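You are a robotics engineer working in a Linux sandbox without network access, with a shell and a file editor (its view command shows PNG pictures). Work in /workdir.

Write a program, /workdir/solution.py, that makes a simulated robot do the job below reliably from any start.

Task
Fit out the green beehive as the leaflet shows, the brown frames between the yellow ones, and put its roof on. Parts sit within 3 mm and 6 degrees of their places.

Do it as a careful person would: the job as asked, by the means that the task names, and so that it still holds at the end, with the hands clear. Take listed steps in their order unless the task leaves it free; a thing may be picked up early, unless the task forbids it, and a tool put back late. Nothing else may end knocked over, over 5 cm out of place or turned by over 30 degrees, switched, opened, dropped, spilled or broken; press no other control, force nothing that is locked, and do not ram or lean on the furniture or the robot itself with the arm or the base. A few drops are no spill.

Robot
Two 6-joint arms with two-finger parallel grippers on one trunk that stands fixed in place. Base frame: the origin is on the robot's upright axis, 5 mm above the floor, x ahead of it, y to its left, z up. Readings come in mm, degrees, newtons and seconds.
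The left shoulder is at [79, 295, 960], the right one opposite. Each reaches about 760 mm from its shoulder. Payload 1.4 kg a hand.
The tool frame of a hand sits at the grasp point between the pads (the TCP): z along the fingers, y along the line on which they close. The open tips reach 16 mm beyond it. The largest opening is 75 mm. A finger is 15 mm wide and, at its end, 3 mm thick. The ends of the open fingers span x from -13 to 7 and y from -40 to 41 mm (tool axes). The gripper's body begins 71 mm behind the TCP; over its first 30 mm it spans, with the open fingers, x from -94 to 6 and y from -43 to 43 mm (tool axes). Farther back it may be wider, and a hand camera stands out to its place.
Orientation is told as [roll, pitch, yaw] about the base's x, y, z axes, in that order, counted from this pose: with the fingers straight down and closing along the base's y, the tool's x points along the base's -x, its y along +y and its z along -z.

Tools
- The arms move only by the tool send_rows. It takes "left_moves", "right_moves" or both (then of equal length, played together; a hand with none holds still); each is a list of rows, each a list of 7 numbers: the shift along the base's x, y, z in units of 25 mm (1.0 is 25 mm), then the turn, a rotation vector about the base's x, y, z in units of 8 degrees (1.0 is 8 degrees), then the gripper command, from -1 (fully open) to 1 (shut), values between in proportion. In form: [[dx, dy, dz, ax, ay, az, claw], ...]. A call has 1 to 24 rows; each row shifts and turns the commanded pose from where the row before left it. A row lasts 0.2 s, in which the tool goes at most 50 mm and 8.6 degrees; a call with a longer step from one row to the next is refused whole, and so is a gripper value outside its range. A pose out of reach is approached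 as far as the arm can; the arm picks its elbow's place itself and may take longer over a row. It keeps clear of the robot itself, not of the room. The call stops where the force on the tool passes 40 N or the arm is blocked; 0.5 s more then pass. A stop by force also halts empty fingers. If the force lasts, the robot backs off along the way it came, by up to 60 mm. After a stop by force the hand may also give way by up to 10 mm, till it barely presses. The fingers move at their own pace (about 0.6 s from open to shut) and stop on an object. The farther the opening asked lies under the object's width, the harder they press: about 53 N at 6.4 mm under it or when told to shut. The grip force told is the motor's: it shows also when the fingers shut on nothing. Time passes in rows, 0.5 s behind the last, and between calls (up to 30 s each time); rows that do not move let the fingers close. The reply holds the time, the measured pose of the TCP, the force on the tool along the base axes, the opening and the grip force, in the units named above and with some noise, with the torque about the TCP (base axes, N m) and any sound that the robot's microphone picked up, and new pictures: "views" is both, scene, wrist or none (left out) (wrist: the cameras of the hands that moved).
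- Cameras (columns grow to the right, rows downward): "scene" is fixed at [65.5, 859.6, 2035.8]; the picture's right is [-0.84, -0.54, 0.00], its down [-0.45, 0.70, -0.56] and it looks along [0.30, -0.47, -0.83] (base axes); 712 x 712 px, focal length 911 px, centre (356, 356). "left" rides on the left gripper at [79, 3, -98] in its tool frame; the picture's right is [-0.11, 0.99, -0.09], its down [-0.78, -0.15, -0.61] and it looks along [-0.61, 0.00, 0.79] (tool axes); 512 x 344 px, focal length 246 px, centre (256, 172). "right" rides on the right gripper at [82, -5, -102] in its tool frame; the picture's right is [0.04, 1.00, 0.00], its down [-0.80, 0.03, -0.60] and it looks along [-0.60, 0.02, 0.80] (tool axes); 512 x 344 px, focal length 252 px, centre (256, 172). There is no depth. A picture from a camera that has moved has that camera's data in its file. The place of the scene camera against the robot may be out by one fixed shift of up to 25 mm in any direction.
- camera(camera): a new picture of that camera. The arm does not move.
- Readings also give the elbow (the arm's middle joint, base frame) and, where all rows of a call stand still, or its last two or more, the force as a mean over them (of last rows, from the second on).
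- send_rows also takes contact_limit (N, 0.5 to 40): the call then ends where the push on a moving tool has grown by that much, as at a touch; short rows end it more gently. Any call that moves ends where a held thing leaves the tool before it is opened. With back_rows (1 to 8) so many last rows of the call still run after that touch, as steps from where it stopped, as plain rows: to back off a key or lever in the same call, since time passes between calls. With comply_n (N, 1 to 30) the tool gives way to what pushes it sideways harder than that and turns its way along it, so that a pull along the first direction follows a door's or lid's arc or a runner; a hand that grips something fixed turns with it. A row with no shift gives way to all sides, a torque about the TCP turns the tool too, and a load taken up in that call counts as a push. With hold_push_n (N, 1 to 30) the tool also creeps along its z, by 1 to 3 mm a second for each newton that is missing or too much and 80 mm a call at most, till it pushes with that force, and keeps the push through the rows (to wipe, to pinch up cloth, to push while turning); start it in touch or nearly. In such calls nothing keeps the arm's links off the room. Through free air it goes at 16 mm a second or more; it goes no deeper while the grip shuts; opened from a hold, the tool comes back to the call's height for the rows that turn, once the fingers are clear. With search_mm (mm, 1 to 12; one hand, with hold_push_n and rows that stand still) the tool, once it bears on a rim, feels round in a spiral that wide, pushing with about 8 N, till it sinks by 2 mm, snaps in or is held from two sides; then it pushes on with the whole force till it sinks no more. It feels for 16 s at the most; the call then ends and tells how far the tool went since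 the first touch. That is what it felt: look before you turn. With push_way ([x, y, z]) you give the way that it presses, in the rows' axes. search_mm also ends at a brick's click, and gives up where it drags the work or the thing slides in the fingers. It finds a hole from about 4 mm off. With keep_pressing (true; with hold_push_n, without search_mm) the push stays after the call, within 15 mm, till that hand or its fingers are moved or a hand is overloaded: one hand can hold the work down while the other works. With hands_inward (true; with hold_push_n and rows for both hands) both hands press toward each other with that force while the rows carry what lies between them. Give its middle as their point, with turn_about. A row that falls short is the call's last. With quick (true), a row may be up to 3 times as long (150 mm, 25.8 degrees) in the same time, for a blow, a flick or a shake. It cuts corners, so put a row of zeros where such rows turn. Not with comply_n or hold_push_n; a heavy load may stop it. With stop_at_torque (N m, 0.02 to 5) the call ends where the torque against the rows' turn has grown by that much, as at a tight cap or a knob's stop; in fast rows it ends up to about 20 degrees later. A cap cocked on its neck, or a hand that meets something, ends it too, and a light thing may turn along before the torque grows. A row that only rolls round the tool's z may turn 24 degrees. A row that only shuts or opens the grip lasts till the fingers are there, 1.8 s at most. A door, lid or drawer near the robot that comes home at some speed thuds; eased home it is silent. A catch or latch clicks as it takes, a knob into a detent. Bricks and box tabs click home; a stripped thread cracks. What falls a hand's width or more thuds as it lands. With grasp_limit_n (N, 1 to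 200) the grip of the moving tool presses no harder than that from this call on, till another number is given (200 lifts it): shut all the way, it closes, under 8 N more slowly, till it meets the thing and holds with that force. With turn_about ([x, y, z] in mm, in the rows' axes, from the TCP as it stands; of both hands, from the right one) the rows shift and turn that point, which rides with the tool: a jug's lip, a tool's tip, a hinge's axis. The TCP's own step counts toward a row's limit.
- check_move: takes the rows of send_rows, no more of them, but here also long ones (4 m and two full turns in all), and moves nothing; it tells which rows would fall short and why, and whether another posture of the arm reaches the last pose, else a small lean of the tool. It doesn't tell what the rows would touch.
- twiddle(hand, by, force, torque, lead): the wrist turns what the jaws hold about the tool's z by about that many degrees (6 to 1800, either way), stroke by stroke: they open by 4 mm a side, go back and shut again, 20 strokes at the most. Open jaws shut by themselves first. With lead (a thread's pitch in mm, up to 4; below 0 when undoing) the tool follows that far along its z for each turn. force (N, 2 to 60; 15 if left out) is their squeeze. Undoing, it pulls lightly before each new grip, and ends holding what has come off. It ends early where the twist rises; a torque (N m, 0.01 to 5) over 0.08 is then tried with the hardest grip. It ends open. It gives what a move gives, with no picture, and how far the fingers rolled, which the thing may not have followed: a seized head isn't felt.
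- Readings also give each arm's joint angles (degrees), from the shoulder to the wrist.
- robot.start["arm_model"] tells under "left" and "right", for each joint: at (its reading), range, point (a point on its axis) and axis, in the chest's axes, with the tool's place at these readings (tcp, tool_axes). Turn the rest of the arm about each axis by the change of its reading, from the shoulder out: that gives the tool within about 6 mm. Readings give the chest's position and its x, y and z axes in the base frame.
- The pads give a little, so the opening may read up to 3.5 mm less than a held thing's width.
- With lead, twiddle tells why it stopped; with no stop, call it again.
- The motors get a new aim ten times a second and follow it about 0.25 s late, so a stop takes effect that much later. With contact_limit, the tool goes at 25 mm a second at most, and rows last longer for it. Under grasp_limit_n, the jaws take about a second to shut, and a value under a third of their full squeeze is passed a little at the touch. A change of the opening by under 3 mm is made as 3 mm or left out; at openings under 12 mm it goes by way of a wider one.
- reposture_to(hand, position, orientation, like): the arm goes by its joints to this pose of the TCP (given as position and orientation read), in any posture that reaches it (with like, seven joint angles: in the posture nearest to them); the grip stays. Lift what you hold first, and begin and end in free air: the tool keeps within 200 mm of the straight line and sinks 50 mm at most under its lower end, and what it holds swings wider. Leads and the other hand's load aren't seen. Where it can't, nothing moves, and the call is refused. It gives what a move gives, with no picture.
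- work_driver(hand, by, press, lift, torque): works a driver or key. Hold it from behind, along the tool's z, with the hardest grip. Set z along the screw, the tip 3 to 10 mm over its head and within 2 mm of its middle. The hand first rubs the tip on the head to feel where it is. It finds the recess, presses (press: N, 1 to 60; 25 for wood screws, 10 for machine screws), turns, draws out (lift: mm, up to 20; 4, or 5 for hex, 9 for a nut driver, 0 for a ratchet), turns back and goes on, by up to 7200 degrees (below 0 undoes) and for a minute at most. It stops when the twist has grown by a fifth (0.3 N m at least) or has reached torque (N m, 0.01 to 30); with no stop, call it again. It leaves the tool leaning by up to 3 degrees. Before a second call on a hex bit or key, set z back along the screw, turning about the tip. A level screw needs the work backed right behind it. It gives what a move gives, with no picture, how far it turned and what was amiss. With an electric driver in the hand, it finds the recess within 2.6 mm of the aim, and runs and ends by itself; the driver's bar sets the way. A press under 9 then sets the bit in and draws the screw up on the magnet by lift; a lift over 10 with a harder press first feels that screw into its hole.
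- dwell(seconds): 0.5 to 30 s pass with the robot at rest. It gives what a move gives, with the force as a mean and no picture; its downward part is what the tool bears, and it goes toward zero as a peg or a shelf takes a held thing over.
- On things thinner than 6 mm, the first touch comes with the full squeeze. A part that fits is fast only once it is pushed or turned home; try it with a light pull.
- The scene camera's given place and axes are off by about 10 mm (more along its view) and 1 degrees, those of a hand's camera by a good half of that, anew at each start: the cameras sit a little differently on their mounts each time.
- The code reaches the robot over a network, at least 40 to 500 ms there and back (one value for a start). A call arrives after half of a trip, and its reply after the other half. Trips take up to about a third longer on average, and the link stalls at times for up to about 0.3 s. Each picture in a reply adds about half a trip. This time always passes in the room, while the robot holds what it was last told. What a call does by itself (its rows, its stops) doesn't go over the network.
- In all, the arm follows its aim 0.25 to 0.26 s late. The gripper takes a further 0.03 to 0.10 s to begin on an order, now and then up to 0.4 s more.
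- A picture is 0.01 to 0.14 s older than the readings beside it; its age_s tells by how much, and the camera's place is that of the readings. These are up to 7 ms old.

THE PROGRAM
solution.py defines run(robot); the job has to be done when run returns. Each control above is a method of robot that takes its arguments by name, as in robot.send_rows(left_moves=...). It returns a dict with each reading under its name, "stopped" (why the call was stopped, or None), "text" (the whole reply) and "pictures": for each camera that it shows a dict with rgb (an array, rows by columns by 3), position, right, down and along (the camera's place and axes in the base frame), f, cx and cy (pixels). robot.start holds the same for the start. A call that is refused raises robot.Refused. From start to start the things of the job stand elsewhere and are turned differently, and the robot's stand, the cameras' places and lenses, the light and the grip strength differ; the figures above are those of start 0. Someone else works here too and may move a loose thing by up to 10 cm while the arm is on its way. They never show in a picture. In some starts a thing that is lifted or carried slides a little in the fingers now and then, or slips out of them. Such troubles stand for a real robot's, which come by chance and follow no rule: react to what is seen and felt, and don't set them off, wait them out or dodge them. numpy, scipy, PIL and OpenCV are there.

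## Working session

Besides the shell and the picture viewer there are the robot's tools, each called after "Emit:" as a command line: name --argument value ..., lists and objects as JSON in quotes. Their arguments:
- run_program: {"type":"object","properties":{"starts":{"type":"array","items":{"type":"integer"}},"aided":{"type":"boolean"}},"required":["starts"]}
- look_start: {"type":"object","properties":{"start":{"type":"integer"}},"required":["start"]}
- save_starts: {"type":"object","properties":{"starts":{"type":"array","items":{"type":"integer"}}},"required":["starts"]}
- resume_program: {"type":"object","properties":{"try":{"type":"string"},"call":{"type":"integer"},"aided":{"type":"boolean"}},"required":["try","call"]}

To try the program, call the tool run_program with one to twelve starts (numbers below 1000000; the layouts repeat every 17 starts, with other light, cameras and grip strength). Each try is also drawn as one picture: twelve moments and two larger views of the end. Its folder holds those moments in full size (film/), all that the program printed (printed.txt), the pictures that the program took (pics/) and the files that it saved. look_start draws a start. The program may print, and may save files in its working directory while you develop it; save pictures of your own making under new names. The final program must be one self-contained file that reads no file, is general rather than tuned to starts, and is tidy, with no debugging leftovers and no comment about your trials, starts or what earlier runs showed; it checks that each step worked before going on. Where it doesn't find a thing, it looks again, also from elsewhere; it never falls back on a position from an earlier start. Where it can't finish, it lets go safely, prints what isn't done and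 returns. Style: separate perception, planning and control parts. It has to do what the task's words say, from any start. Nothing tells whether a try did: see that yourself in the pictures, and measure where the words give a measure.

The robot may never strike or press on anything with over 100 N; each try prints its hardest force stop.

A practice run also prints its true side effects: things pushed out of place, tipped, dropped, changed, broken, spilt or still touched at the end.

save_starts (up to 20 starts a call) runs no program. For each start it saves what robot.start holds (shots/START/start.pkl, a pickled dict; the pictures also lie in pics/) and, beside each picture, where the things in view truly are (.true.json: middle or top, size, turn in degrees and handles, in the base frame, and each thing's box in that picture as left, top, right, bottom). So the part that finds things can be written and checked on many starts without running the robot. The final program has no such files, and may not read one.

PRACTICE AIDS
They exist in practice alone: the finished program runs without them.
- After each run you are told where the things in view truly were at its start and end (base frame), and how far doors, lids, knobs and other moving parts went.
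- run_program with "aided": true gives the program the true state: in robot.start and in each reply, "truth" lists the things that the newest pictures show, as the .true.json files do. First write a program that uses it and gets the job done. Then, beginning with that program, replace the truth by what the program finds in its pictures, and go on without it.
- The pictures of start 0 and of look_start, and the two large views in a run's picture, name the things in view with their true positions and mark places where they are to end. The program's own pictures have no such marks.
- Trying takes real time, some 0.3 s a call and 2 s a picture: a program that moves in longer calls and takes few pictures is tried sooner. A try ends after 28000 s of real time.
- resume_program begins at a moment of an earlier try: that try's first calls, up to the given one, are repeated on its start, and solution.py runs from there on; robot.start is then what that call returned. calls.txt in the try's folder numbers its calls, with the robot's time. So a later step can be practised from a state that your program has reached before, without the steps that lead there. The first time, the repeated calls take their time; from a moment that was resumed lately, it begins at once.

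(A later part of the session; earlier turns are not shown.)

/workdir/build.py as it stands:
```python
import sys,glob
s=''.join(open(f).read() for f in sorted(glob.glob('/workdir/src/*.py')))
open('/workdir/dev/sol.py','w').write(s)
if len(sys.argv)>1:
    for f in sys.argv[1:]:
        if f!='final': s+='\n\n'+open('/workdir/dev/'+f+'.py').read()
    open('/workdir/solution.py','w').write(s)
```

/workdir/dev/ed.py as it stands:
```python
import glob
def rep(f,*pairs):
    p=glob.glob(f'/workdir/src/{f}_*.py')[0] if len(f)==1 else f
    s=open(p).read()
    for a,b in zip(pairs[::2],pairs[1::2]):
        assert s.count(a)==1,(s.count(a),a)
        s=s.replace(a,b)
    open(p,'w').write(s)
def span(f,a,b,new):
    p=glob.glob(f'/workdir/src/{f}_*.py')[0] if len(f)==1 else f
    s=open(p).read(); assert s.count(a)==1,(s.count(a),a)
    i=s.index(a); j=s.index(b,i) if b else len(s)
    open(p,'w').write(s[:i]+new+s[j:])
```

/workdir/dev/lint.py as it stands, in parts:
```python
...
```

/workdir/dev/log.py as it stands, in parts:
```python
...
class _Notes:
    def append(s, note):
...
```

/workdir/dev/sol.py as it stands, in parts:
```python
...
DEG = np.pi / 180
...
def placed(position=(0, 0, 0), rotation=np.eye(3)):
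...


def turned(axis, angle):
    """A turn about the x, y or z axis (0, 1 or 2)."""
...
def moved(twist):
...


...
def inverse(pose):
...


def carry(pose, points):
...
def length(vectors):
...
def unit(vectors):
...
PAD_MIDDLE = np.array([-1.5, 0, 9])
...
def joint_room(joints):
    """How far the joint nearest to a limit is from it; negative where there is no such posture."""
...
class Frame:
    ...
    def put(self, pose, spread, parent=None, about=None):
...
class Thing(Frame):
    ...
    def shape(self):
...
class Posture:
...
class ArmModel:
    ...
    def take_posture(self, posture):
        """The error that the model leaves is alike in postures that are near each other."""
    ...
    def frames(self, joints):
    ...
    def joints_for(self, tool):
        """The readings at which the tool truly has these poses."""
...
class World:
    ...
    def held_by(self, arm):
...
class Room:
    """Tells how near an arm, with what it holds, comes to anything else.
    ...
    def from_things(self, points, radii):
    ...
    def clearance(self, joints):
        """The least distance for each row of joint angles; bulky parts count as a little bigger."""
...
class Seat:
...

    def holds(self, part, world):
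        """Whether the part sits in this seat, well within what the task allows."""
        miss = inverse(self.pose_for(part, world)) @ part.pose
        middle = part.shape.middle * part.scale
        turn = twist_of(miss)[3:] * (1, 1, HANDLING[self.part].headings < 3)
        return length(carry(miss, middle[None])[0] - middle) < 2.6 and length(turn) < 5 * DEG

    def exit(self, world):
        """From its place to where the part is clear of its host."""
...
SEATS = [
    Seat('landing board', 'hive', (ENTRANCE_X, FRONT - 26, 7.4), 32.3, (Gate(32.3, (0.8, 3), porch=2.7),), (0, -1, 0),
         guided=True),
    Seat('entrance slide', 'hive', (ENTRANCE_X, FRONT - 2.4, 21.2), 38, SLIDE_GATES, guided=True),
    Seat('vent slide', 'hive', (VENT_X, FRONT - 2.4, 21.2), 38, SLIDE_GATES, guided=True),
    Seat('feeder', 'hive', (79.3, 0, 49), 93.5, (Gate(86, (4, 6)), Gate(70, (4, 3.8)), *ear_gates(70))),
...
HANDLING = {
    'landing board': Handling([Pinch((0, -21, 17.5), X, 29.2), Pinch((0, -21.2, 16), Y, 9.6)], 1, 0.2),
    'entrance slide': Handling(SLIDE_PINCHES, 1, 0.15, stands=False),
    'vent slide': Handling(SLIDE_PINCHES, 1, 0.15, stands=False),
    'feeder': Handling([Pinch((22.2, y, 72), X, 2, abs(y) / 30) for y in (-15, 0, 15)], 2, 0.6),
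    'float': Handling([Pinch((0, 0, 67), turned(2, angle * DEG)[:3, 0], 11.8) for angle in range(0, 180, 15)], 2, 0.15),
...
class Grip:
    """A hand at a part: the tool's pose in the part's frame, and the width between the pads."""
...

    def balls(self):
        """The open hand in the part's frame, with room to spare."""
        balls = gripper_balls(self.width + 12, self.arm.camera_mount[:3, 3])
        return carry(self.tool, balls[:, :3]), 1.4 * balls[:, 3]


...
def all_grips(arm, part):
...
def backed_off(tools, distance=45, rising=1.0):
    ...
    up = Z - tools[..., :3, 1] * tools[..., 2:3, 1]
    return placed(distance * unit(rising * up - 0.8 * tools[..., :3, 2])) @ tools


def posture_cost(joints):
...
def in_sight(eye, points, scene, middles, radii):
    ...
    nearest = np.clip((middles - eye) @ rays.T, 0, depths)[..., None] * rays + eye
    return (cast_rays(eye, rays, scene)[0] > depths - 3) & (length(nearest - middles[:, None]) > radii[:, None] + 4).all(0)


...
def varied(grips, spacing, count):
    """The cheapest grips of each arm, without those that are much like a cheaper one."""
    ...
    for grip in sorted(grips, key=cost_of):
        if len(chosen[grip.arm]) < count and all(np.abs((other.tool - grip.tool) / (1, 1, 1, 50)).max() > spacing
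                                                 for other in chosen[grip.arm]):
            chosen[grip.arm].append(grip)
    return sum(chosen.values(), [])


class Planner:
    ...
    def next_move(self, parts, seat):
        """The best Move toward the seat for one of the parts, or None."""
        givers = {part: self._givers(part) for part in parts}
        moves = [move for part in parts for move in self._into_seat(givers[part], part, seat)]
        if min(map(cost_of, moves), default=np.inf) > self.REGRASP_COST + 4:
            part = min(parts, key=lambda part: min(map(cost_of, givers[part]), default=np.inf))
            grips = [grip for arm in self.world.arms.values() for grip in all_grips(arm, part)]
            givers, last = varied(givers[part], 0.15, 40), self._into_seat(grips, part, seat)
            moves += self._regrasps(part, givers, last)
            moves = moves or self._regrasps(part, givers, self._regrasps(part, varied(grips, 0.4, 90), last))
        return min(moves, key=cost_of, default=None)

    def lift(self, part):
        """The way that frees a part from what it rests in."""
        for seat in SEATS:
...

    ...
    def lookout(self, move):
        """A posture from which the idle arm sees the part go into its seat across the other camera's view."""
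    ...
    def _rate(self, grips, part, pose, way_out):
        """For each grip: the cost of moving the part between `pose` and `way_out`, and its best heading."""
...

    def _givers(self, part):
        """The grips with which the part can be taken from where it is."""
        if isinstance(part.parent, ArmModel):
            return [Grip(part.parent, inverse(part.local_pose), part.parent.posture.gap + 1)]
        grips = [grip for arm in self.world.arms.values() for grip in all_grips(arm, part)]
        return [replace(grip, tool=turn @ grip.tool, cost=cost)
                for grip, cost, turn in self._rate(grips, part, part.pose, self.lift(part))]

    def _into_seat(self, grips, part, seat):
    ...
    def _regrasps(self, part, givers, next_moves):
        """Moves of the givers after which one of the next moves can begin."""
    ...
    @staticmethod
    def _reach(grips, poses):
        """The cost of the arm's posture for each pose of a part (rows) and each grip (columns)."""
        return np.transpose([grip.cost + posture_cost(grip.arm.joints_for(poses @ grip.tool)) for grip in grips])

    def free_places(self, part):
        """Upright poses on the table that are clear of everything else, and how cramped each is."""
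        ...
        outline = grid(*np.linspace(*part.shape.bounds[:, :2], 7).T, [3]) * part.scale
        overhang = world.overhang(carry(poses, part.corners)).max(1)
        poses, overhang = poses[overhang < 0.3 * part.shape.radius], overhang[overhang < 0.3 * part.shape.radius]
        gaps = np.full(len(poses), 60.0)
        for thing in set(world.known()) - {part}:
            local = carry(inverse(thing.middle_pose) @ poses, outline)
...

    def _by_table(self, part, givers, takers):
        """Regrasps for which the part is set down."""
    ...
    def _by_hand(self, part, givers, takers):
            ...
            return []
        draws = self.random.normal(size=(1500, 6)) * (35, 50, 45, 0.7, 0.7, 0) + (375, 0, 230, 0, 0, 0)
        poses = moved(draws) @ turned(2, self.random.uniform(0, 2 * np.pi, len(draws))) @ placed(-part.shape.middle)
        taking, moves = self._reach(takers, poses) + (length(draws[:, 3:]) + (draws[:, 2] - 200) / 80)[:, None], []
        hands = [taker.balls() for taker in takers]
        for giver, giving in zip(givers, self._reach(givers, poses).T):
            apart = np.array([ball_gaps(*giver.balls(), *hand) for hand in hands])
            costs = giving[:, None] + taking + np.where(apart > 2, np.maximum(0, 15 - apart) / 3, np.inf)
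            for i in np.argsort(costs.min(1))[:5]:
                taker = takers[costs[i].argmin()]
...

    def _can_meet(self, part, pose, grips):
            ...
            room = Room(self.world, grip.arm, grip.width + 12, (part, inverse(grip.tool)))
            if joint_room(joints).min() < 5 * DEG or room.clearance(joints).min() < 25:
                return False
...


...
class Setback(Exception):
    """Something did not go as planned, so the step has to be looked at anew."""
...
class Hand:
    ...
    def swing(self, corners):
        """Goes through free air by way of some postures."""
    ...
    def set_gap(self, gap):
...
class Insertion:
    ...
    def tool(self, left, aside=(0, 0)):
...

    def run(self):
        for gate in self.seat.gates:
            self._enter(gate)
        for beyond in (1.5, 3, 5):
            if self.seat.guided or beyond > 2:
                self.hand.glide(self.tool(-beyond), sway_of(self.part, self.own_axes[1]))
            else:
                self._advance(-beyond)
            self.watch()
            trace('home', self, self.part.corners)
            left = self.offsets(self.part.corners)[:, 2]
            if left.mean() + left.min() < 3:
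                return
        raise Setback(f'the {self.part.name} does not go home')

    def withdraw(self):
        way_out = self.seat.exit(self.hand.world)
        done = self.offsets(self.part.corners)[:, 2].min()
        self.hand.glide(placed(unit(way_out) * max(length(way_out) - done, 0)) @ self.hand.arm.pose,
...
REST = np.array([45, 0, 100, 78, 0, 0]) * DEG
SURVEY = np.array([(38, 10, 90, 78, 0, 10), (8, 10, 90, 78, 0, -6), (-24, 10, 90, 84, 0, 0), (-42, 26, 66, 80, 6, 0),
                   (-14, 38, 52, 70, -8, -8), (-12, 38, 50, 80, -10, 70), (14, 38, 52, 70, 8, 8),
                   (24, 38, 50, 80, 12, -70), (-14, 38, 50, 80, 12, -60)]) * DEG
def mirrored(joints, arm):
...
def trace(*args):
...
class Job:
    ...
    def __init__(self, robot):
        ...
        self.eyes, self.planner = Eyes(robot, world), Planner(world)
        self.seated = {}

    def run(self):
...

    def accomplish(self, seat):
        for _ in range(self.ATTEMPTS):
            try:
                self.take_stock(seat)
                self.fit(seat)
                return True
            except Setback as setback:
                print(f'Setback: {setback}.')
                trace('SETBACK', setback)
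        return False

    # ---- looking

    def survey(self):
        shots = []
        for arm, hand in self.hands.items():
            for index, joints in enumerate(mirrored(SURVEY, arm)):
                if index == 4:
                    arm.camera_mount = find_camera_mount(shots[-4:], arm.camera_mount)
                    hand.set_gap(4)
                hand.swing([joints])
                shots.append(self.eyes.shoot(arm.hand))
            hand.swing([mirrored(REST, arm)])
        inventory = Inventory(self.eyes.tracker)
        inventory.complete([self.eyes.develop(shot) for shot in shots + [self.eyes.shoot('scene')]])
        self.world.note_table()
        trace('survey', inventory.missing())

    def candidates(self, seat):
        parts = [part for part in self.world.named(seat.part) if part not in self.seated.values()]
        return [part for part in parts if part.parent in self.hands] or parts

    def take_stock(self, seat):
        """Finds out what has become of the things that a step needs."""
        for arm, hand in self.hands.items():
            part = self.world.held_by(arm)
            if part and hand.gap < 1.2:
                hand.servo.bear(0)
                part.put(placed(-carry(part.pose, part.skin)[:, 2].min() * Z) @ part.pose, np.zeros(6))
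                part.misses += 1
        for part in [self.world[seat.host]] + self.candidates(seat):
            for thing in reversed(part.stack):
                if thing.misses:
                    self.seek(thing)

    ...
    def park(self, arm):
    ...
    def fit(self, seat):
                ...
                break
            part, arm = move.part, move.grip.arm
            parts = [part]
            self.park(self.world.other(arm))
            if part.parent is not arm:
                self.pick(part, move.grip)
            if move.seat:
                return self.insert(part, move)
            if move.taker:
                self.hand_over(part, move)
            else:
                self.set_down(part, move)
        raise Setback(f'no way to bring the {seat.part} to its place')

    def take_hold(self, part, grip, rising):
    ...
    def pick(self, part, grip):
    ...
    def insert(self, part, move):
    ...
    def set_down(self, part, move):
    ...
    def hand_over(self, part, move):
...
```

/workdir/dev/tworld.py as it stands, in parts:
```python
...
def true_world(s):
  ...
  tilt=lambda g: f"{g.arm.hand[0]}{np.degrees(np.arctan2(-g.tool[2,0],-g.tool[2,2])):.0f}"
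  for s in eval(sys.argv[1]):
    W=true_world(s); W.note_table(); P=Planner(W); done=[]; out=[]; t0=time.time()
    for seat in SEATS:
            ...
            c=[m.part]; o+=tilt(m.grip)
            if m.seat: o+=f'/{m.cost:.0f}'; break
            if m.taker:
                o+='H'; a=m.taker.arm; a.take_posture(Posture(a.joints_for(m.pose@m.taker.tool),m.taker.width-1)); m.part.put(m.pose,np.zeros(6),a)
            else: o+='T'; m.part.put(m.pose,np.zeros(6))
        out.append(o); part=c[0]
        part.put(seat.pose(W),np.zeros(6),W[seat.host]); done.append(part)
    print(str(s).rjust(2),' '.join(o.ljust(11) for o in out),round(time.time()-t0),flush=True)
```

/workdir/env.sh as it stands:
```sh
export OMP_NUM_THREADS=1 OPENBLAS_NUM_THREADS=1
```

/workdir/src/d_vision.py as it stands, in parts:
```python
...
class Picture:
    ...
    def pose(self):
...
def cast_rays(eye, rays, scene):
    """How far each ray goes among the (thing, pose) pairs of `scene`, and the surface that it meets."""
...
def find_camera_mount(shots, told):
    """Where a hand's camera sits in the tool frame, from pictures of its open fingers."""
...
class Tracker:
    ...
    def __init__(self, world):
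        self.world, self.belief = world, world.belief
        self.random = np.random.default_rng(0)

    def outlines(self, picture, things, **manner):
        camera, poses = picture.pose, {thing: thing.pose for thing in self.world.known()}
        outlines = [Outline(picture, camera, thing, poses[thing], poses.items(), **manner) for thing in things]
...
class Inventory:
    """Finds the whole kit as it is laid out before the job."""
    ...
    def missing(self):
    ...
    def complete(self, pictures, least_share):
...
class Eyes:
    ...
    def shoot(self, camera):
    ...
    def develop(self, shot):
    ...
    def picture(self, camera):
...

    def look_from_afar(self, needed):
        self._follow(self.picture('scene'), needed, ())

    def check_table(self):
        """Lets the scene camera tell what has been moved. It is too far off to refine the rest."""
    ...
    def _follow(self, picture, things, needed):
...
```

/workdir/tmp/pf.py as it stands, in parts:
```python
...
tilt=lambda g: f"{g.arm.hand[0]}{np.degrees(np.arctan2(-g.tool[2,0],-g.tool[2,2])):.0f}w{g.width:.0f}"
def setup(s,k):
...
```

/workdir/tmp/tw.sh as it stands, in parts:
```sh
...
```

```bash
cd /workdir && . ./env.sh && cd dev && python - <<'E'
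from ed import rep, span
rep('e','''        if len(chosen[grip.arm]) < count and all(np.abs((other.tool - grip.tool) / (1, 1, 1, 50)).max() > spacing
                                                 for other in chosen[grip.arm]):
''','''        if len(chosen[grip.arm]) < count and not any(grip.resembles(other, spacing) for other in chosen[grip.arm]):
''','''    def balls(self):
        """The open hand''','''    def resembles(self, other, spacing):
        return self.arm is other.arm and np.abs((self.tool - other.tool) / (1, 1, 1, 50)).max() < spacing

    def balls(self):
        """The open hand''',
'''        self.random = np.random.default_rng(0)

    def next_move''','''        self.random = np.random.default_rng(0)
        self.failures = []  # the moves that went wrong

    def next_move''',
'''            grips = [grip for arm in self.world.arms.values() for grip in all_grips(arm, part)]
            givers, last''','''            grips = self._grips(part)
            givers, last''',
'''            return [Grip(part.parent, inverse(part.local_pose), part.parent.posture.gap + 1)]
        grips = [grip for arm in self.world.arms.values() for grip in all_grips(arm, part)]
        return [replace(grip, tool=turn @ grip.tool, cost=cost)
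                for grip, cost, turn in self._rate(grips, part, part.pose, self.lift(part))]
''','''            return [self._wary(Grip(part.parent, inverse(part.local_pose), part.parent.posture.gap + 1), part)]
        return [replace(grip, tool=turn @ grip.tool, cost=cost)
                for grip, cost, turn in self._rate(self._grips(part), part, part.pose, self.lift(part))]
''','''    def _givers(self, part):''','''    def _wary(self, grip, part):
        """A grip costs the more, the more often its like has failed."""
        count = sum(move.part is part and grip.resembles(move.grip, 0.25) for move in self.failures)
        return replace(grip, cost=grip.cost + count ** 2)

    def _grips(self, part):
        return [self._wary(grip, part) for arm in self.world.arms.values() for grip in all_grips(arm, part)]

    def _givers(self, part):''',
'''    def lift(self, part):''','''    def put_away(self, part):
        """A Move that sets the held part on the table, or None."""
        holders = self._givers(part)
        return min(self._by_table(part, holders, holders), key=cost_of, default=None)

    def lift(self, part):''')
span('h','    def run(self):','    def accomplish','''    def run(self):
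        with suppress(Setback):
            self.survey()
        while self.open_seats() and self.accomplish(self.open_seats()[0]):
            self.seated = {seat: part for seat, part in self.seated.items() if seat.holds(part, self.world, 3.5)}
        if self.open_seats():
            print('Not done:', ', '.join(seat.part for seat in self.open_seats()))
        for arm in sorted(self.hands, key=lambda arm: not self.world.held_by(arm)):
            with suppress(Setback):
                self.free_hand(arm)
        for arm in list(self.hands) * 2:
            with suppress(Setback):
                self.park(arm)

    def open_seats(self):
        return [seat for seat in SEATS if seat not in self.seated]

''')
span('h','    def accomplish','    def candidates','''    def accomplish(self, seat):
        while self.attempts[seat] < self.ATTEMPTS:
            self.attempts[seat] += 1
            try:
                self.take_stock(seat)
                self.fit(seat)
                return True
            except Setback as setback:
                print(f'Setback: {setback}.')
                trace('SETBACK', setback)
        return False

    # ---- looking

    def survey(self):
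        inventory, pictures = Inventory(self.eyes), []
        for round_number, least_share in enumerate((0.58, 0.55, 0.5)):
            shots = [shot for hand in self.hands.values() for shot in self.tour(hand, again=round_number > 0)]
            pictures += [self.eyes.develop(shot) for shot in shots + [self.eyes.shoot('scene')]]
            inventory.complete(pictures, least_share)
            trace('survey', inventory.missing())
            if not inventory.missing():
                return

    def tour(self, hand, again):
        """Pictures from high above the table. The first ones, with open fingers, tell how the camera sits."""
        arm, shots = hand.arm, []
        changes = again * self.planner.random.uniform(-1, 1, SURVEY.shape) * (12, 0, 0, 6, 8, 35) * DEG
        for joints in mirrored(SURVEY + changes, arm):
            if len(shots) == 4 and not again:
                arm.camera_mount = find_camera_mount(shots, arm.camera_mount)
                hand.set_gap(4)
            hand.swing([joints])
            shots.append(self.eyes.shoot(arm.hand))
        hand.swing([mirrored(REST, arm)])
        return shots

''')
rep('h','''        self.seated = {}
''','''        self.seated, self.attempts = {}, dict.fromkeys(SEATS, 0)
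''','''        for part in [self.world[seat.host]] + self.candidates(seat):
''','''        for part in [self.world[seat.host]] + self.candidates(seat):
            if not part.known:
                raise Setback(f'the {part.name} was not found')
''','''            part, arm = move.part, move.grip.arm
            parts = [part]
            self.park(self.world.other(arm))
            if part.parent is not arm:
                self.pick(part, move.grip)
            if move.seat:
                return self.insert(part, move)
            if move.taker:
                self.hand_over(part, move)
            else:
                self.set_down(part, move)
        raise Setback(f'no way to bring the {seat.part} to its place')
''','''            try:
                self.carry_out(move)
            except Setback:
                self.planner.failures.append(move)
                raise
            if move.seat:
                return
            parts = [move.part]
        raise Setback(f'no way to bring the {seat.part} to its place')

    def carry_out(self, move):
        part, arm = move.part, move.grip.arm
        self.park(self.world.other(arm))
        if part.parent is not arm:
            self.pick(part, move.grip)
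        deliver = self.insert if move.seat else self.hand_over if move.taker else self.set_down
        deliver(part, move)

    def free_hand(self, arm):
        part = self.world.held_by(arm)
        move = part and self.planner.put_away(part)
        if move:
            self.carry_out(move)
''')
rep('e','''    def holds(self, part, world):
        """Whether the part sits in this seat, well within what the task allows."""''','''    def holds(self, part, world, allowance=2.6):
        """Whether the part sits in this seat."""''','middle) < 2.6 and','middle) < allowance and')
E
cd ..; python build.py; python dev/lint.py; sleep 420; cat tmp/sv1.txt tmp/sv2.txt | awk '{printf "%s ; ", $0}' | sed 's/_start/_/g; s/med //g'
```

```text
undefined {}
unused ['args', '_', 'look_from_afar']
long [1731] lines 2568
{'vent ': [0.63]} 013_15 47s 0.3  ; {} 013_11 46s 0.3  ; {} 013_12 43s 0.3  ; {} 013_13 48s 0.3  ; {} 013_14 38s 0.4  ; {} 013_0 36s 0.3  ; {} 013_1 42s 0.4  ; {} 013_2 40s 0.4  ; {} 013_3 44s 0.5  ; {} 013_4 44s 0.4  ; {} 013_7 44s 0.3  ; {'vent ': [0.65]} 013_9 41s 0.4  ; {} 011_8 44s 0.3  ; {} 011_9 43s 0.4  ; {} 012_9 41s 0.4  ; {} 010_17 39s 0.4  ; {} 010_18 44s 0.4  ; {'vent ': [0.65]} 010_19 46s 0.4  ; {'holde': [0.56]} 010_20 44s 0.4 holder:12mm/1deg ; {} 010_21 40s 0.4  ; {} 010_22 38s 0.4  ; {} 010_23 48s 0.4 landin:9mm/-1deg ; {} 010_24 55s 0.4 holder:12mm/-0deg ; {} 010_25 48s 0.4  ; {} 012_0 38s 0.4 feeder:4mm/3deg ; {} 012_1 37s 0.4  ; {} 012_2 41s 0.4  ; {} 012_4 42s 0.4  ; {} 012_7 42s 0.4  ; 
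```

```bash
cd /workdir && . ./env.sh && cd dev && python - <<'E'
from ed import rep, span
rep('/workdir/dev/tworld.py',"""            if m.seat: o+=f'/{m.cost:.0f}'; break
""","""            if m.seat:
                o+=f'/{m.cost:.0f}'; a=m.grip.arm; ex=placed(seat.exit(W))@m.pose; a.take_posture(Posture(a.joints_for(ex@m.grip.tool),m.grip.width)); m.part.put(ex,np.zeros(6),a)
                q=P.lookout(m); b=W.other(a); sp=(m.pose@m.grip.tool)[:3,3]
                if q is None: o+='-'
                else: e=(b.frames(q)[6]@b.camera_mount)[:3,3]-sp; LK.append((length(e),np.degrees(np.arccos(unit(e)@unit((m.pose@m.grip.tool@a.camera_mount)[:3,3]-sp))),np.degrees(np.arcsin(unit(e)[2]))))
                break
""","  for s in eval(sys.argv[1]):","  LK=[]\n  for s in eval(sys.argv[1]):","round(time.time()-t0),flush=True)","round(time.time()-t0),flush=True)\n  print('lookouts dist, angle, elev',np.percentile(LK,[5,50,95],axis=0).T.round().tolist())")
rep('e','''    return (cast_rays(eye, rays, scene)[0] > depths - 3) & (length(nearest - middles[:, None]) > radii[:, None] + 4).all(0)
''','''    past_balls = (length(nearest - middles[:, None]) > radii[:, None] + 4).all(0)
    return past_balls & (cast_rays(eye, rays, scene)[0] > depths - 3)
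''')
rep('d','''    def look_from_afar(self, needed):
        self._follow(self.picture('scene'), needed, ())

''','')
E
cd ..; python build.py; sleep 45; bash tmp/tw.sh 0
```

```text
   landing     entr        vent        feeder      float       excl        brood       brood       honey       honey       crown       bung        plug        roof
 0 l-0/0       l24Hr96Hl44/2 l-0Hr96Hl44/2 l32/1       l36/1       r64/8       r64/5       r64Hl48/1   r68Hl40/1   r80Hl24/2   r52/7       l32/3       l-16/2      l40/1       27
 1 l4/0        r8Hl-88Hr44/1 r-28Hl72Hr44/1 l24Tr40/1   l-0Tr36/1   r48/3       r60/3       r64/5       r52/2       r56Hl48/4   r-0Tr44/2   r36/3       l44/4       l12Tr60/5   31
 2 r-0/0       l44Hr96Hl44/2 XXX         r24/0       r44/2       r28/1       r36/1       r40/1       r32/1       r48/5       r-36/1      r-24/1      r-36/2      l24Tr44/2   23
 3 l-0/0       l44/2       l16Hr96Hl44/1 l44/1       r44/2       r52/4       r64/4       r64Hl44/1   r56/3       r76Hl28/2   r48/7       l44/4       l24/3       l48Hr72/3   21
 4 r12/0       l-4Hr124Hl-56/1 r36HXXX     l20Tr32/1   r52/4       r36/2       r36/1       r36/1       r36/1       r40/5       l48/2       r32/4       r28/3       l52/3       26
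 5 r-0/0       l-24Hr68/7  l-0Hr-88Hl48/2 r64/5       l-0Tr32/1   r40/2       r44/2       r44/2       r40/1       r48/6       XXX         r32/4       l36/4       l64/10      23
 6 l-0/0       l-20Hr-112Hl44/2 l-4Hr-112Hl-44/1 l36/1       l44/2       r64/8       r60/3       r60/3       r68Hl44/1   XXX         r48/2       l28/4       l-8/2       l24/0       28
 7 l-0/0       l44/2       l40/6       r32/1       l60/9       r40/2       r48/2       r56/3       r44/2       r64Hl48/4   r-0Tr44/2   r-40/2      l32/3       l28Tr52/3   15
 8 l4/0        r24Hl96Hr44/1 r40/9       l28Tr32/1   l60/6       r44/2       r52/2       r60/3       r48/2       r68Hl44/4   r40/1       r24/2       l40/3       l20Tr52/2   22
lookouts dist, angle, elev [[249.0, 296.0, 426.0], [56.0, 91.0, 114.0], [14.0, 26.0, 54.0]]
 9 r-0/0       r48/4       r44/2       l24Tr28/1   r28/1       r36/2       r44/2       r48/2       r40/1       r52/8       r-36/1      r24/3       r32/3       l36Tr-36/2  15
10 l-0/0       r8Hl-88Hr44/2 l44/5       l56/3       r40/2       r32/2       r40/2       r48/3       r32/1       r52/8       r-8Tr28/1   r16/2       r28/3       l16Tr60/6   22
11 r4/0        r56Hl68/3   l-52Hr44/2  l44Tr32/1   r32/1       r40/2       r48/2       r52/3       r40/2       r52/8       r-4Tr32/1   r32/3       r36/4       l44Hr68/4   15
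12 l-0/0       l12Hr-88Hl44/1 l12Hr-88Hl44/1 l48/2       l52/3       r48/4       r56/3       r60/4       r52/3       r72Hl36/3   l40/1       l40/4       l-24/2      l36/1       25
13 l-0/0       l44/3       l44/3       l20/0       l20/0       r52/6       r64/5       r72Hl40/1   r60/4       r80Hl24/3   l32/1       l-20/2      l-0/1       l-20/2      16
14 r-0/0       l44/4       l44/3       l28Tr28/1   l-4Tr28/1   r32/2       r36/1       r40/2       r36/1       r44/6       r-32Tr28/1  r-36/3      r28/4       l60/4       20
15 l-0/1       l40/3       l44/3       l60/8       l36/1       r56Hl48/3   r44Hl52/2   r68Hl44/1   r68Hl48/1   r68Hl44/5   r-12Tr20/0  r-4/2       r32/5       l52Tr24/0   21
16 l-0/1       l12Hr-88Hl44/2 l12Hr-88Hl44/2 l36/1       l40/2       r64/8       r68/9       r84Hl84Hr64/2 r56/3       r68Hl44/5   l32/1       l-40/4      l-8/2       l28/0       31
lookouts dist, angle, elev [[258.0, 296.0, 412.0], [51.0, 93.0, 112.0], [13.0, 28.0, 60.0]]
```

```bash
cd /workdir && . ./env.sh && python tmp/pf.py 2:2 4:2 & python tmp/pf.py 5:10 6:9; wait; cat tmp/top.py
```

```text
5:10 crown board [ 307. -350.   12.] [695, 252] 40 ('r-0w15', 0.0) 28 ('r32w43', 0.4)
6:9 honey frame [686. -22.  71.] [704, 685] 0 [] 94 ('l20w17', 2.8)
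2:2 vent slide [606.  90.  38.] [585, 671] 7 ('l28w26', 0.9) 18 ('r44w14', 1.6)
    without roof 11 ('l28w26', 0.9) 18 ('r44w14', 1.6)
4:2 vent slide [361. 243.  37.] [306, 621] 81 ('l24w14', 0.2) 7 ('r44w14', 1.6)
    without float 82 ('l24w14', 0.2) 7 ('r44w14', 1.6)
    without crown board 81 ('l24w14', 0.2) 8 ('r44w14', 1.6)
    without roof 85 ('l24w14', 0.2) 7 ('r44w14', 1.6)
import sys; sys.path.insert(0,'/workdir/tmp')
from pf import *
def top(W,label='',sc=.5,arms=()):
    im=np.full((int(900*sc),int(1300*sc),3),255,np.uint8); f=lambda p:np.round(np.c_[(650-p[:,1])*sc,(900-p[:,0])*sc]).astype(np.int32)
    for t in W.known():
        for lo,hi in zip(t.shape.low,t.shape.high): cv2.polylines(im,[cv2.convexHull(f(carry(t.pose,grid(*zip(lo,hi))*t.scale)))],True,(60,60,60),1,cv2.LINE_AA)
        if t.parent is None: cv2.putText(im,t.name[:6],tuple(f(t.middle[None])[0]),0,.4,(0,0,255),1)
    for a in W.arms.values(): cv2.circle(im,tuple(f(a.foot.pose[None,:3,3])[0]),8,(255,0,0),2)
    for a,q in arms:
        m,r=a.balls(q,a.posture.gap)
        for p,rad in zip(f(m),r): cv2.circle(im,tuple(p),int(rad*sc),(0,160,0),1)
    cv2.line(im,(0,int(740*sc)),(2000,int(740*sc)),(255,0,0)); cv2.putText(im,label,(5,18),0,.6,(0,0,0),2); return im
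if __name__=='__main__':
    ims=[top(setup(*map(int,a.split(':')))[0],a,.42) for a in sys.argv[1:]]
    while len(ims)%3: ims.append(ims[0]*0)
    cv2.imwrite('tmp/a.png',np.vstack([np.hstack(ims[k:k+3]) for k in range(0,len(ims),3)]))
```

```bash
cd /workdir && . ./env.sh && python tmp/top.py 5:10 6:9 2:2; cat > tmp/ho.py <<'E'
import sys; sys.path.insert(0,'/workdir/tmp')
from pf import *
for a in sys.argv[1:]:
    s,k=map(int,a.split(':')); W,P,seat,part=setup(s,k); grips=P._grips(part); gv=varied(P._givers(part),.15,40); last=P._into_seat(grips,part,seat)
    print(a,'givers',[tilt(g) for g in gv],'last',sorted({tilt(m.grip) for m in last}))
    t0=time.time(); mid=P._regrasps(part,varied(grips,.4,90),last); print(len(grips),len(varied(grips,.4,90)),'mid',[(tilt(m.grip),round(m.cost)) for m in mid],round(time.time()-t0,1))
    print('first',[(tilt(m.grip),tilt(m.taker),round(m.cost)) for m in P._regrasps(part,gv,mid)][:8])
E
python tmp/ho.py 2:2 4:2 | tr -d "'"
```

```text
2:2 givers [l28w26, l40w26, l52w26] last [l40w14, l44w14, l48w14, l52w14, l56w14, l60w14, l64w14, l68w14, l72w14, r40w14, r44w14, r48w14, r52w14, r56w14, r60w14, r64w14, r68w14, r72w14]
1514 180 mid [(l180w4, 9), (l156w4, 9), (l124w4, 8), (l-64w4, 9), (l180w4, 10), (l-88w4, 8), (l-112w4, 9), (l180w43, 14), (l96w43, 10), (l72w43, 9), (l-36w43, 10), (l-68w43, 10), (l-92w43, 10), (l180w43, 12), (l96w43, 9), (l44w43, 14), (l-148w43, 11), (l180w43, 10), (l156w43, 10), (r156w4, 10), (r124w4, 10), (r96w4, 12), (r180w4, 10), (r156w4, 8), (r-112w4, 10), (r-144w4, 10), (r124w43, 10), (r96w43, 9), (r72w43, 10), (r-36w43, 11), (r-92w43, 11), (r-148w43, 13), (r124w43, 9), (r96w43, 8), (r72w43, 8), (r44w43, 14), (r180w43, 11), (r156w43, 9), (r124w43, 9)] 2.6
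first [(l28w26, r124w43, 15), (l40w26, r124w43, 16), (l52w26, r124w43, 17)]
4:2 givers [l24w14, l-4w24, l-16w24, l-28w24, l-40w24, l-52w24, l-4w24, l-16w24, l-28w24, l-40w24, l8w24, l8w24, l20w24, l20w24, l32w24, l-4w40, l-16w40, l8w40, l20w40, l32w40, l32w24, l44w24, l44w40, l36w14, l56w40, r36w24, r48w24, r60w24] last [r40w14, r44w14, r48w14, r52w14, r56w14, r60w14, r64w14]
1510 180 mid [(l180w4, 9), (l156w4, 9), (l124w4, 8), (l-64w4, 11), (l180w4, 10), (l-88w4, 8), (l-112w4, 9), (l180w40, 15), (l124w40, 11), (l96w40, 9), (l72w40, 10), (l-36w40, 11), (l-68w40, 9), (l-92w40, 10), (l-116w40, 13), (l180w40, 12), (l124w40, 9), (l96w40, 9), (l72w40, 8), (l-148w40, 11), (l180w40, 10), (l156w40, 10), (l124w40, 9)] 1.5
first [(r36w24, l-88w4, 14), (r48w24, l-88w4, 14), (r60w24, l-88w4, 15)]
```

View /workdir/tmp/a.png

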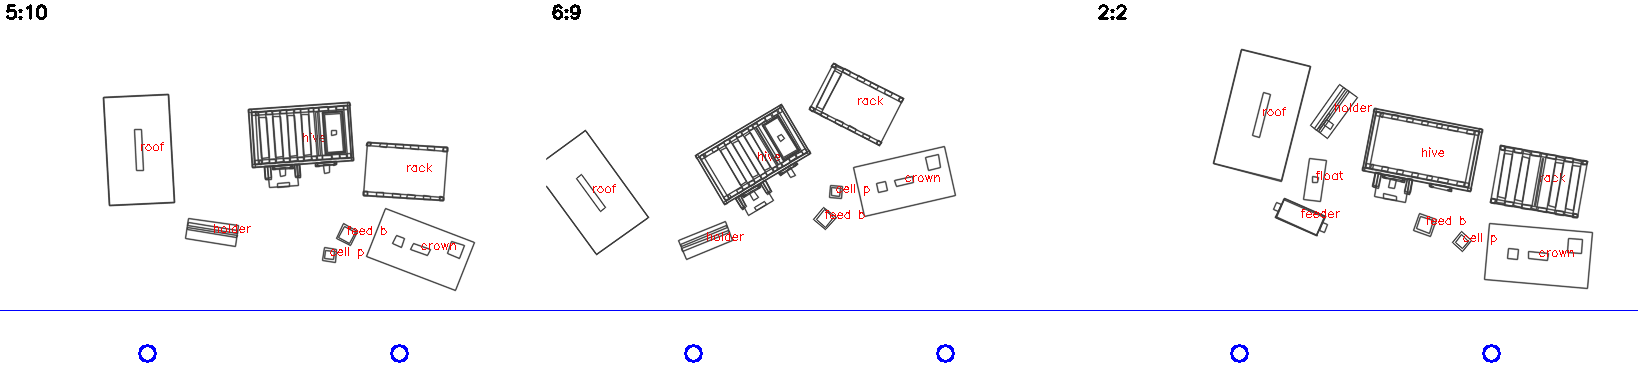

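```bash
cd /workdir && . ./env.sh && cat > tmp/p1.py <<'E'
import sys; sys.path.insert(0,'/workdir/tmp')
from pf import *
for s in (6,23,16,33,0,13):
    W,P,seat,part=setup(s,9); out=[]
    part=max([t for t in W.things if 'frame' in t.name],key=lambda t:0)  if 0 else part
    W0=true_world(s); far=max([t for t in W0.things if 'frame' in t.name],key=lambda t:length(t.middle-W0.arms['right'].foot.pose[:3,3])); part.put(far.pose,np.zeros(6),W['rack'])
    for g in P._grips(part):
      for turn in HANDLING[part.name].turns:
        tool=part.pose@turn@g.tool; q=g.arm.joints_for(np.array([tool,placed(P.lift(part))@tool]))
        if joint_room(q).min()>3*DEG:
            R=Room(W,g.arm,g.width+3,poses={part:None}); m,r=g.arm.balls(q[0],g.width+3); gp=R.from_things(m,r+4*(r>13)); k=gp.argmin()
            out.append((round(float(R.clearance(q).min()),1),tilt(g),round(carry(g.tool,PAD_MIDDLE[None])[0,1]),float(r[k].round()),round(m[k,2])))
    print(s,sorted(set(out))[::-1][:3])
W,P,seat,part=setup(5,10); poses,cr=P.free_places(part); print(len(poses),np.unique(poses[:,:2,3],axis=0).tolist(),W.table.round().tolist())
print(sorted({tilt(m.grip) for m in P._into_seat(P._grips(part),part,seat)}))
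E
python tmp/p1.py | tr -d "'"
```

```text
6 [(4.2, l76w17, 44, 46.0, 230), (4.2, l76w17, -44, 46.0, 230), (4.1, l80w17, 44, 46.0, 230)]
23 [(4.2, l76w17, 44, 46.0, 230), (4.2, l76w17, -44, 46.0, 230), (4.1, l80w17, 44, 46.0, 230)]
16 [(4.4, l80w17, 20, 46.0, 210), (4.4, l80w17, -20, 46.0, 210), (2.6, r80w17, 0, 46.0, 210)]
33 [(8.2, l76w17, 20, 46.0, 210), (8.2, l76w17, -20, 46.0, 210), (6.1, r76w17, 0, 46.0, 210)]
0 [(5.0, r72w18, 23, 46.0, 225), (5.0, r72w18, -23, 46.0, 225), (4.4, r80w18, 0, 46.0, 225)]
13 [(26.2, r52w17, 0, 46.0, 224), (25.2, r64w17, 21, 46.0, 224), (25.2, r64w17, -21, 46.0, 224)]
18 [[260.0, -350.0], [260.0, -320.0], [290.0, -350.0], [320.0, -380.0], [320.0, -350.0]] [[677.0, 249.0], [669.0, 404.0], [411.0, 391.0], [333.0, 209.0], [209.0, -434.0], [324.0, -478.0], [549.0, -414.0], [657.0, -182.0]]
[l52w43, l56w43, l60w15, l60w43, l64w15, l64w43, l68w15, l68w43, l72w43, l76w43, l80w43, l84w43, l88w43, r32w43, r36w43, r40w43, r44w43, r48w43, r52w43, r56w43, r60w43, r64w43, r68w43, r72w43, r76w43, r80w43, r84w43, r88w43]
```

```bash
cd /workdir && . ./env.sh && cd dev && python - <<'E'
from ed import rep, span
rep('e','''    return placed(distance * unit(rising * up - 0.8 * tools[..., :3, 2])) @ tools''',
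'''    back = -tools[..., :3, 2] * (0.1 + np.abs(tools[..., 2:3, 2]))
    return placed(distance * unit(rising * up + back)) @ tools''',
'''        overhang = world.overhang(carry(poses, part.corners)).max(1)
        poses, overhang = poses[overhang < 0.3 * part.shape.radius], overhang[overhang < 0.3 * part.shape.radius]
        gaps = np.full(len(poses), 60.0)
''','''        poses = poses[world.overhang(poses[:, :3, 3]) < -20 - 0.15 * part.shape.radius]
        overhang, gaps = world.overhang(carry(poses, part.corners)).max(1), np.full(len(poses), 60.0)
''',
'''        givers = {part: self._givers(part) for part in parts}
        moves = [move for part in parts for move in self._into_seat(givers[part], part, seat)]
''','''        givers = {part: self._givers(part) for part in parts}
        moves = [move for part in parts for move in self._into_seat(givers[part], part, seat)]
''','varied(grips, 0.4, 90), last))','varied(grips, 0.4, 120), last))',
'''    def _reach(grips, poses):
        """The cost of the arm's posture for each pose of a part (rows) and each grip (columns)."""
        return np.transpose([grip.cost + posture_cost(grip.arm.joints_for(poses @ grip.tool)) for grip in grips])
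''','''    def _reach(grips, poses, retreats=(0,)):
        """The cost of the arm's posture for each pose of a part (rows) and each grip (columns)."""
        back = placed(np.outer(retreats, -Z))[:, None]
        return np.transpose([grip.cost + posture_cost(grip.arm.joints_for(poses @ grip.tool @ back)).max(0)
                             for grip in grips])
''','''        taking, moves = self._reach(takers, poses) + (length(draws[:, 3:]) + (draws[:, 2] - 200) / 80)[:, None], []
        hands = [taker.balls() for taker in takers]
        for giver, giving in zip(givers, self._reach(givers, poses).T):
''','''        taking = self._reach(takers, poses, (0, 70)) + (length(draws[:, 3:]) + (draws[:, 2] - 200) / 80)[:, None]
        hands, moves = [taker.balls() for taker in takers], []
        for giver, giving in zip(givers, self._reach(givers, poses, (0, 70)).T):
''','''np.argsort(costs.min(1))[:5]:''','''np.argsort(costs.min(1))[:4 + 60 // len(givers)]:''',
'''            if joint_room(joints).min() < 5 * DEG or room.clearance(joints).min() < 25:''','''            if room.clearance(joints).min() < 25:''',
'''size=(1500, 6)) * (35''','''size=(1500 + 3000 // len(givers), 6)) * (35''',
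'''        draws = self.random.normal(size=(1500 + 3000 // len(givers), 6)) * (35, 50, 45, 0.7, 0.7, 0) + (375, 0, 230, 0, 0, 0)
        poses = moved(draws) @ turned(2, self.random.uniform(0, 2 * np.pi, len(draws)))''','''        count = 1200 + 3000 // len(givers)
        draws = self.random.normal(size=(count, 6)) * (35, 50, 45, 0.7, 0.7, 0) + (375, 0, 230, 0, 0, 0)
        poses = moved(draws) @ turned(2, self.random.uniform(0, 2 * np.pi, count))''')
E
cd ..; python build.py; bash tmp/tw.sh 17 | cut -c1-185
```

```text
   landing     entr        vent        feeder      float       excl        brood       brood       honey       honey       crown       bung        plug        roof
17 l-0/0       l12Hr124Hl44/2 l-0Hr96Hl44/2 l32/1       l36/1       r64/8       r64/5       r64Hl48/1   r68Hl40/1   r80Hl24/2   r-4Tl48/2   l32/3       l-16/2      l40/1       28
18 l4/0        r8Hl124Hr44/1 r-28Hl72Hr44/1 l24Tr40/1   l-4Tr36/1   r48/3       r60/3       r64/5       r52/2       r56Hl48/5   r-0Tr44/2   r36/3       r48/4       l12Tr60/5   30
19 r-0/0       l44Hr96Hl44/1 l28Hr124Hl44/1 r24/1       r44/2       r28/1       r36/1       r40/2       r32/1       r48/6       r-36/1      r-24/1      r-36/2      l24Tr44/2   24
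20 l-0/0       l44/3       l16Hr96Hl44/2 l44/2       r44/2       r52/4       r64/4       r64Hl44/1   r56/3       r64Hl40/4   r-28Tl36/1  r40/4       l24/3       l40Hr72/3   23
21 l12/0       l-4Hr96Hl-32/1 r36Hl124Hr44/2 l20Tr32/1   r52/4       r36/2       r36/1       r36/1       r36/1       r32/5       l48/2       r32/4       r28/3       l52/3       25
22 r-0/0       l-28Hr68/3  l-12Hr72Hl48/2 r64/5       l-0Tr32/1   r40/2       r40/2       r44/2       r40/1       r48/6       r-0Tr32/1   r32/4       l36/4       l40Hr88Hl68/2 26
23 l-0/0       l4Hr96Hl44/2 l-16Hr-68Hl44/2 l36/1       l44/2       r64/9       r60/4       r60/4       l52Hr56/2   XXX         r48/3       l28/4       l-8/2       l24/1       35
24 l-0/0       l44/2       l40/6       r32/1       l28Tr28/1   r40/2       r48/2       r56/3       r44/2       r64Hl48/4   r-4Tr44/2   r-40/2      l32/3       l28Tr52/3   20
25 l4/0        l40/10      l44/5       l28Tr32/1   l60/7       r44/3       r52/3       r60/4       r48/2       r68Hl44/4   r40/2       r-28/2      l40/3       l20Tr48/3   18
lookouts dist, angle, elev [[246.0, 295.0, 435.0], [56.0, 91.0, 110.0], [14.0, 28.0, 54.0]]
26 r-0/0       r48/3       r44/2       l24Tr28/1   r28/0       r36/1       r44/2       r48/2       r40/1       r52/7       r-36/1      r24/2       r32/3       l24Tr-36/2  15
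27 l-0/0       r-24Hl72Hr44/2 r-20Hl72Hr44/2 l56/3       r40/2       r32/2       r40/2       r48/3       r32/1       r52/8       r-8Tr28/1   r16/2       r28/4       l16Tr60/4   28
28 r4/0        r56Hl68/3   l-52Hr44/2  l44Tr32/1   r32/1       r40/2       r48/2       r52/3       r40/2       r52/8       r-4Tr32/1   r32/3       r36/4       XXX         13
29 l-0/0       l-16Hr-68Hl44/2 l-4Hr96Hl44/2 l48/2       l52/4       r48/3       r56/3       r60/4       r52/3       r72Hl24/2   l40/1       l40/4       l-24/2      l36/1       25
30 l-0/0       l44/3       l44/2       l20/0       l20/0       r52/5       r64/4       r72Hl40/1   r60/4       r76Hl36/4   l32/1       l-20/2      l-0/1       l-20/2      16
31 r-0/0       r44/4       r44/3       l28Tr28/1   l-28Tr28/1  r36/2       r36/1       r40/1       r36/1       r44/6       r-28Tr28/1  r-36/3      r28/4       l60/5       17
32 l-0/1       l40/3       l44/3       l60/8       l36/1       r68Hl48/3   r68Hl40/1   r68Hl44/1   r68Hl48/1   r68Hl44/5   r-12Tr20/0  r-4/2       r32/5       l52Tr24/0   21
33 l-0/1       l-36Hr-68Hl44/2 l12Hr96Hl44/2 l36/1       l40/3       r64/8       r68/9       r80Hl48/1   r56/3       r68Hl44/5   l32/1       l-40/4      l-8/2       l28/0       28
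lookouts dist, angle, elev [[247.0, 312.0, 426.0], [51.0, 92.0, 116.0], [13.0, 28.0, 60.0]]
```

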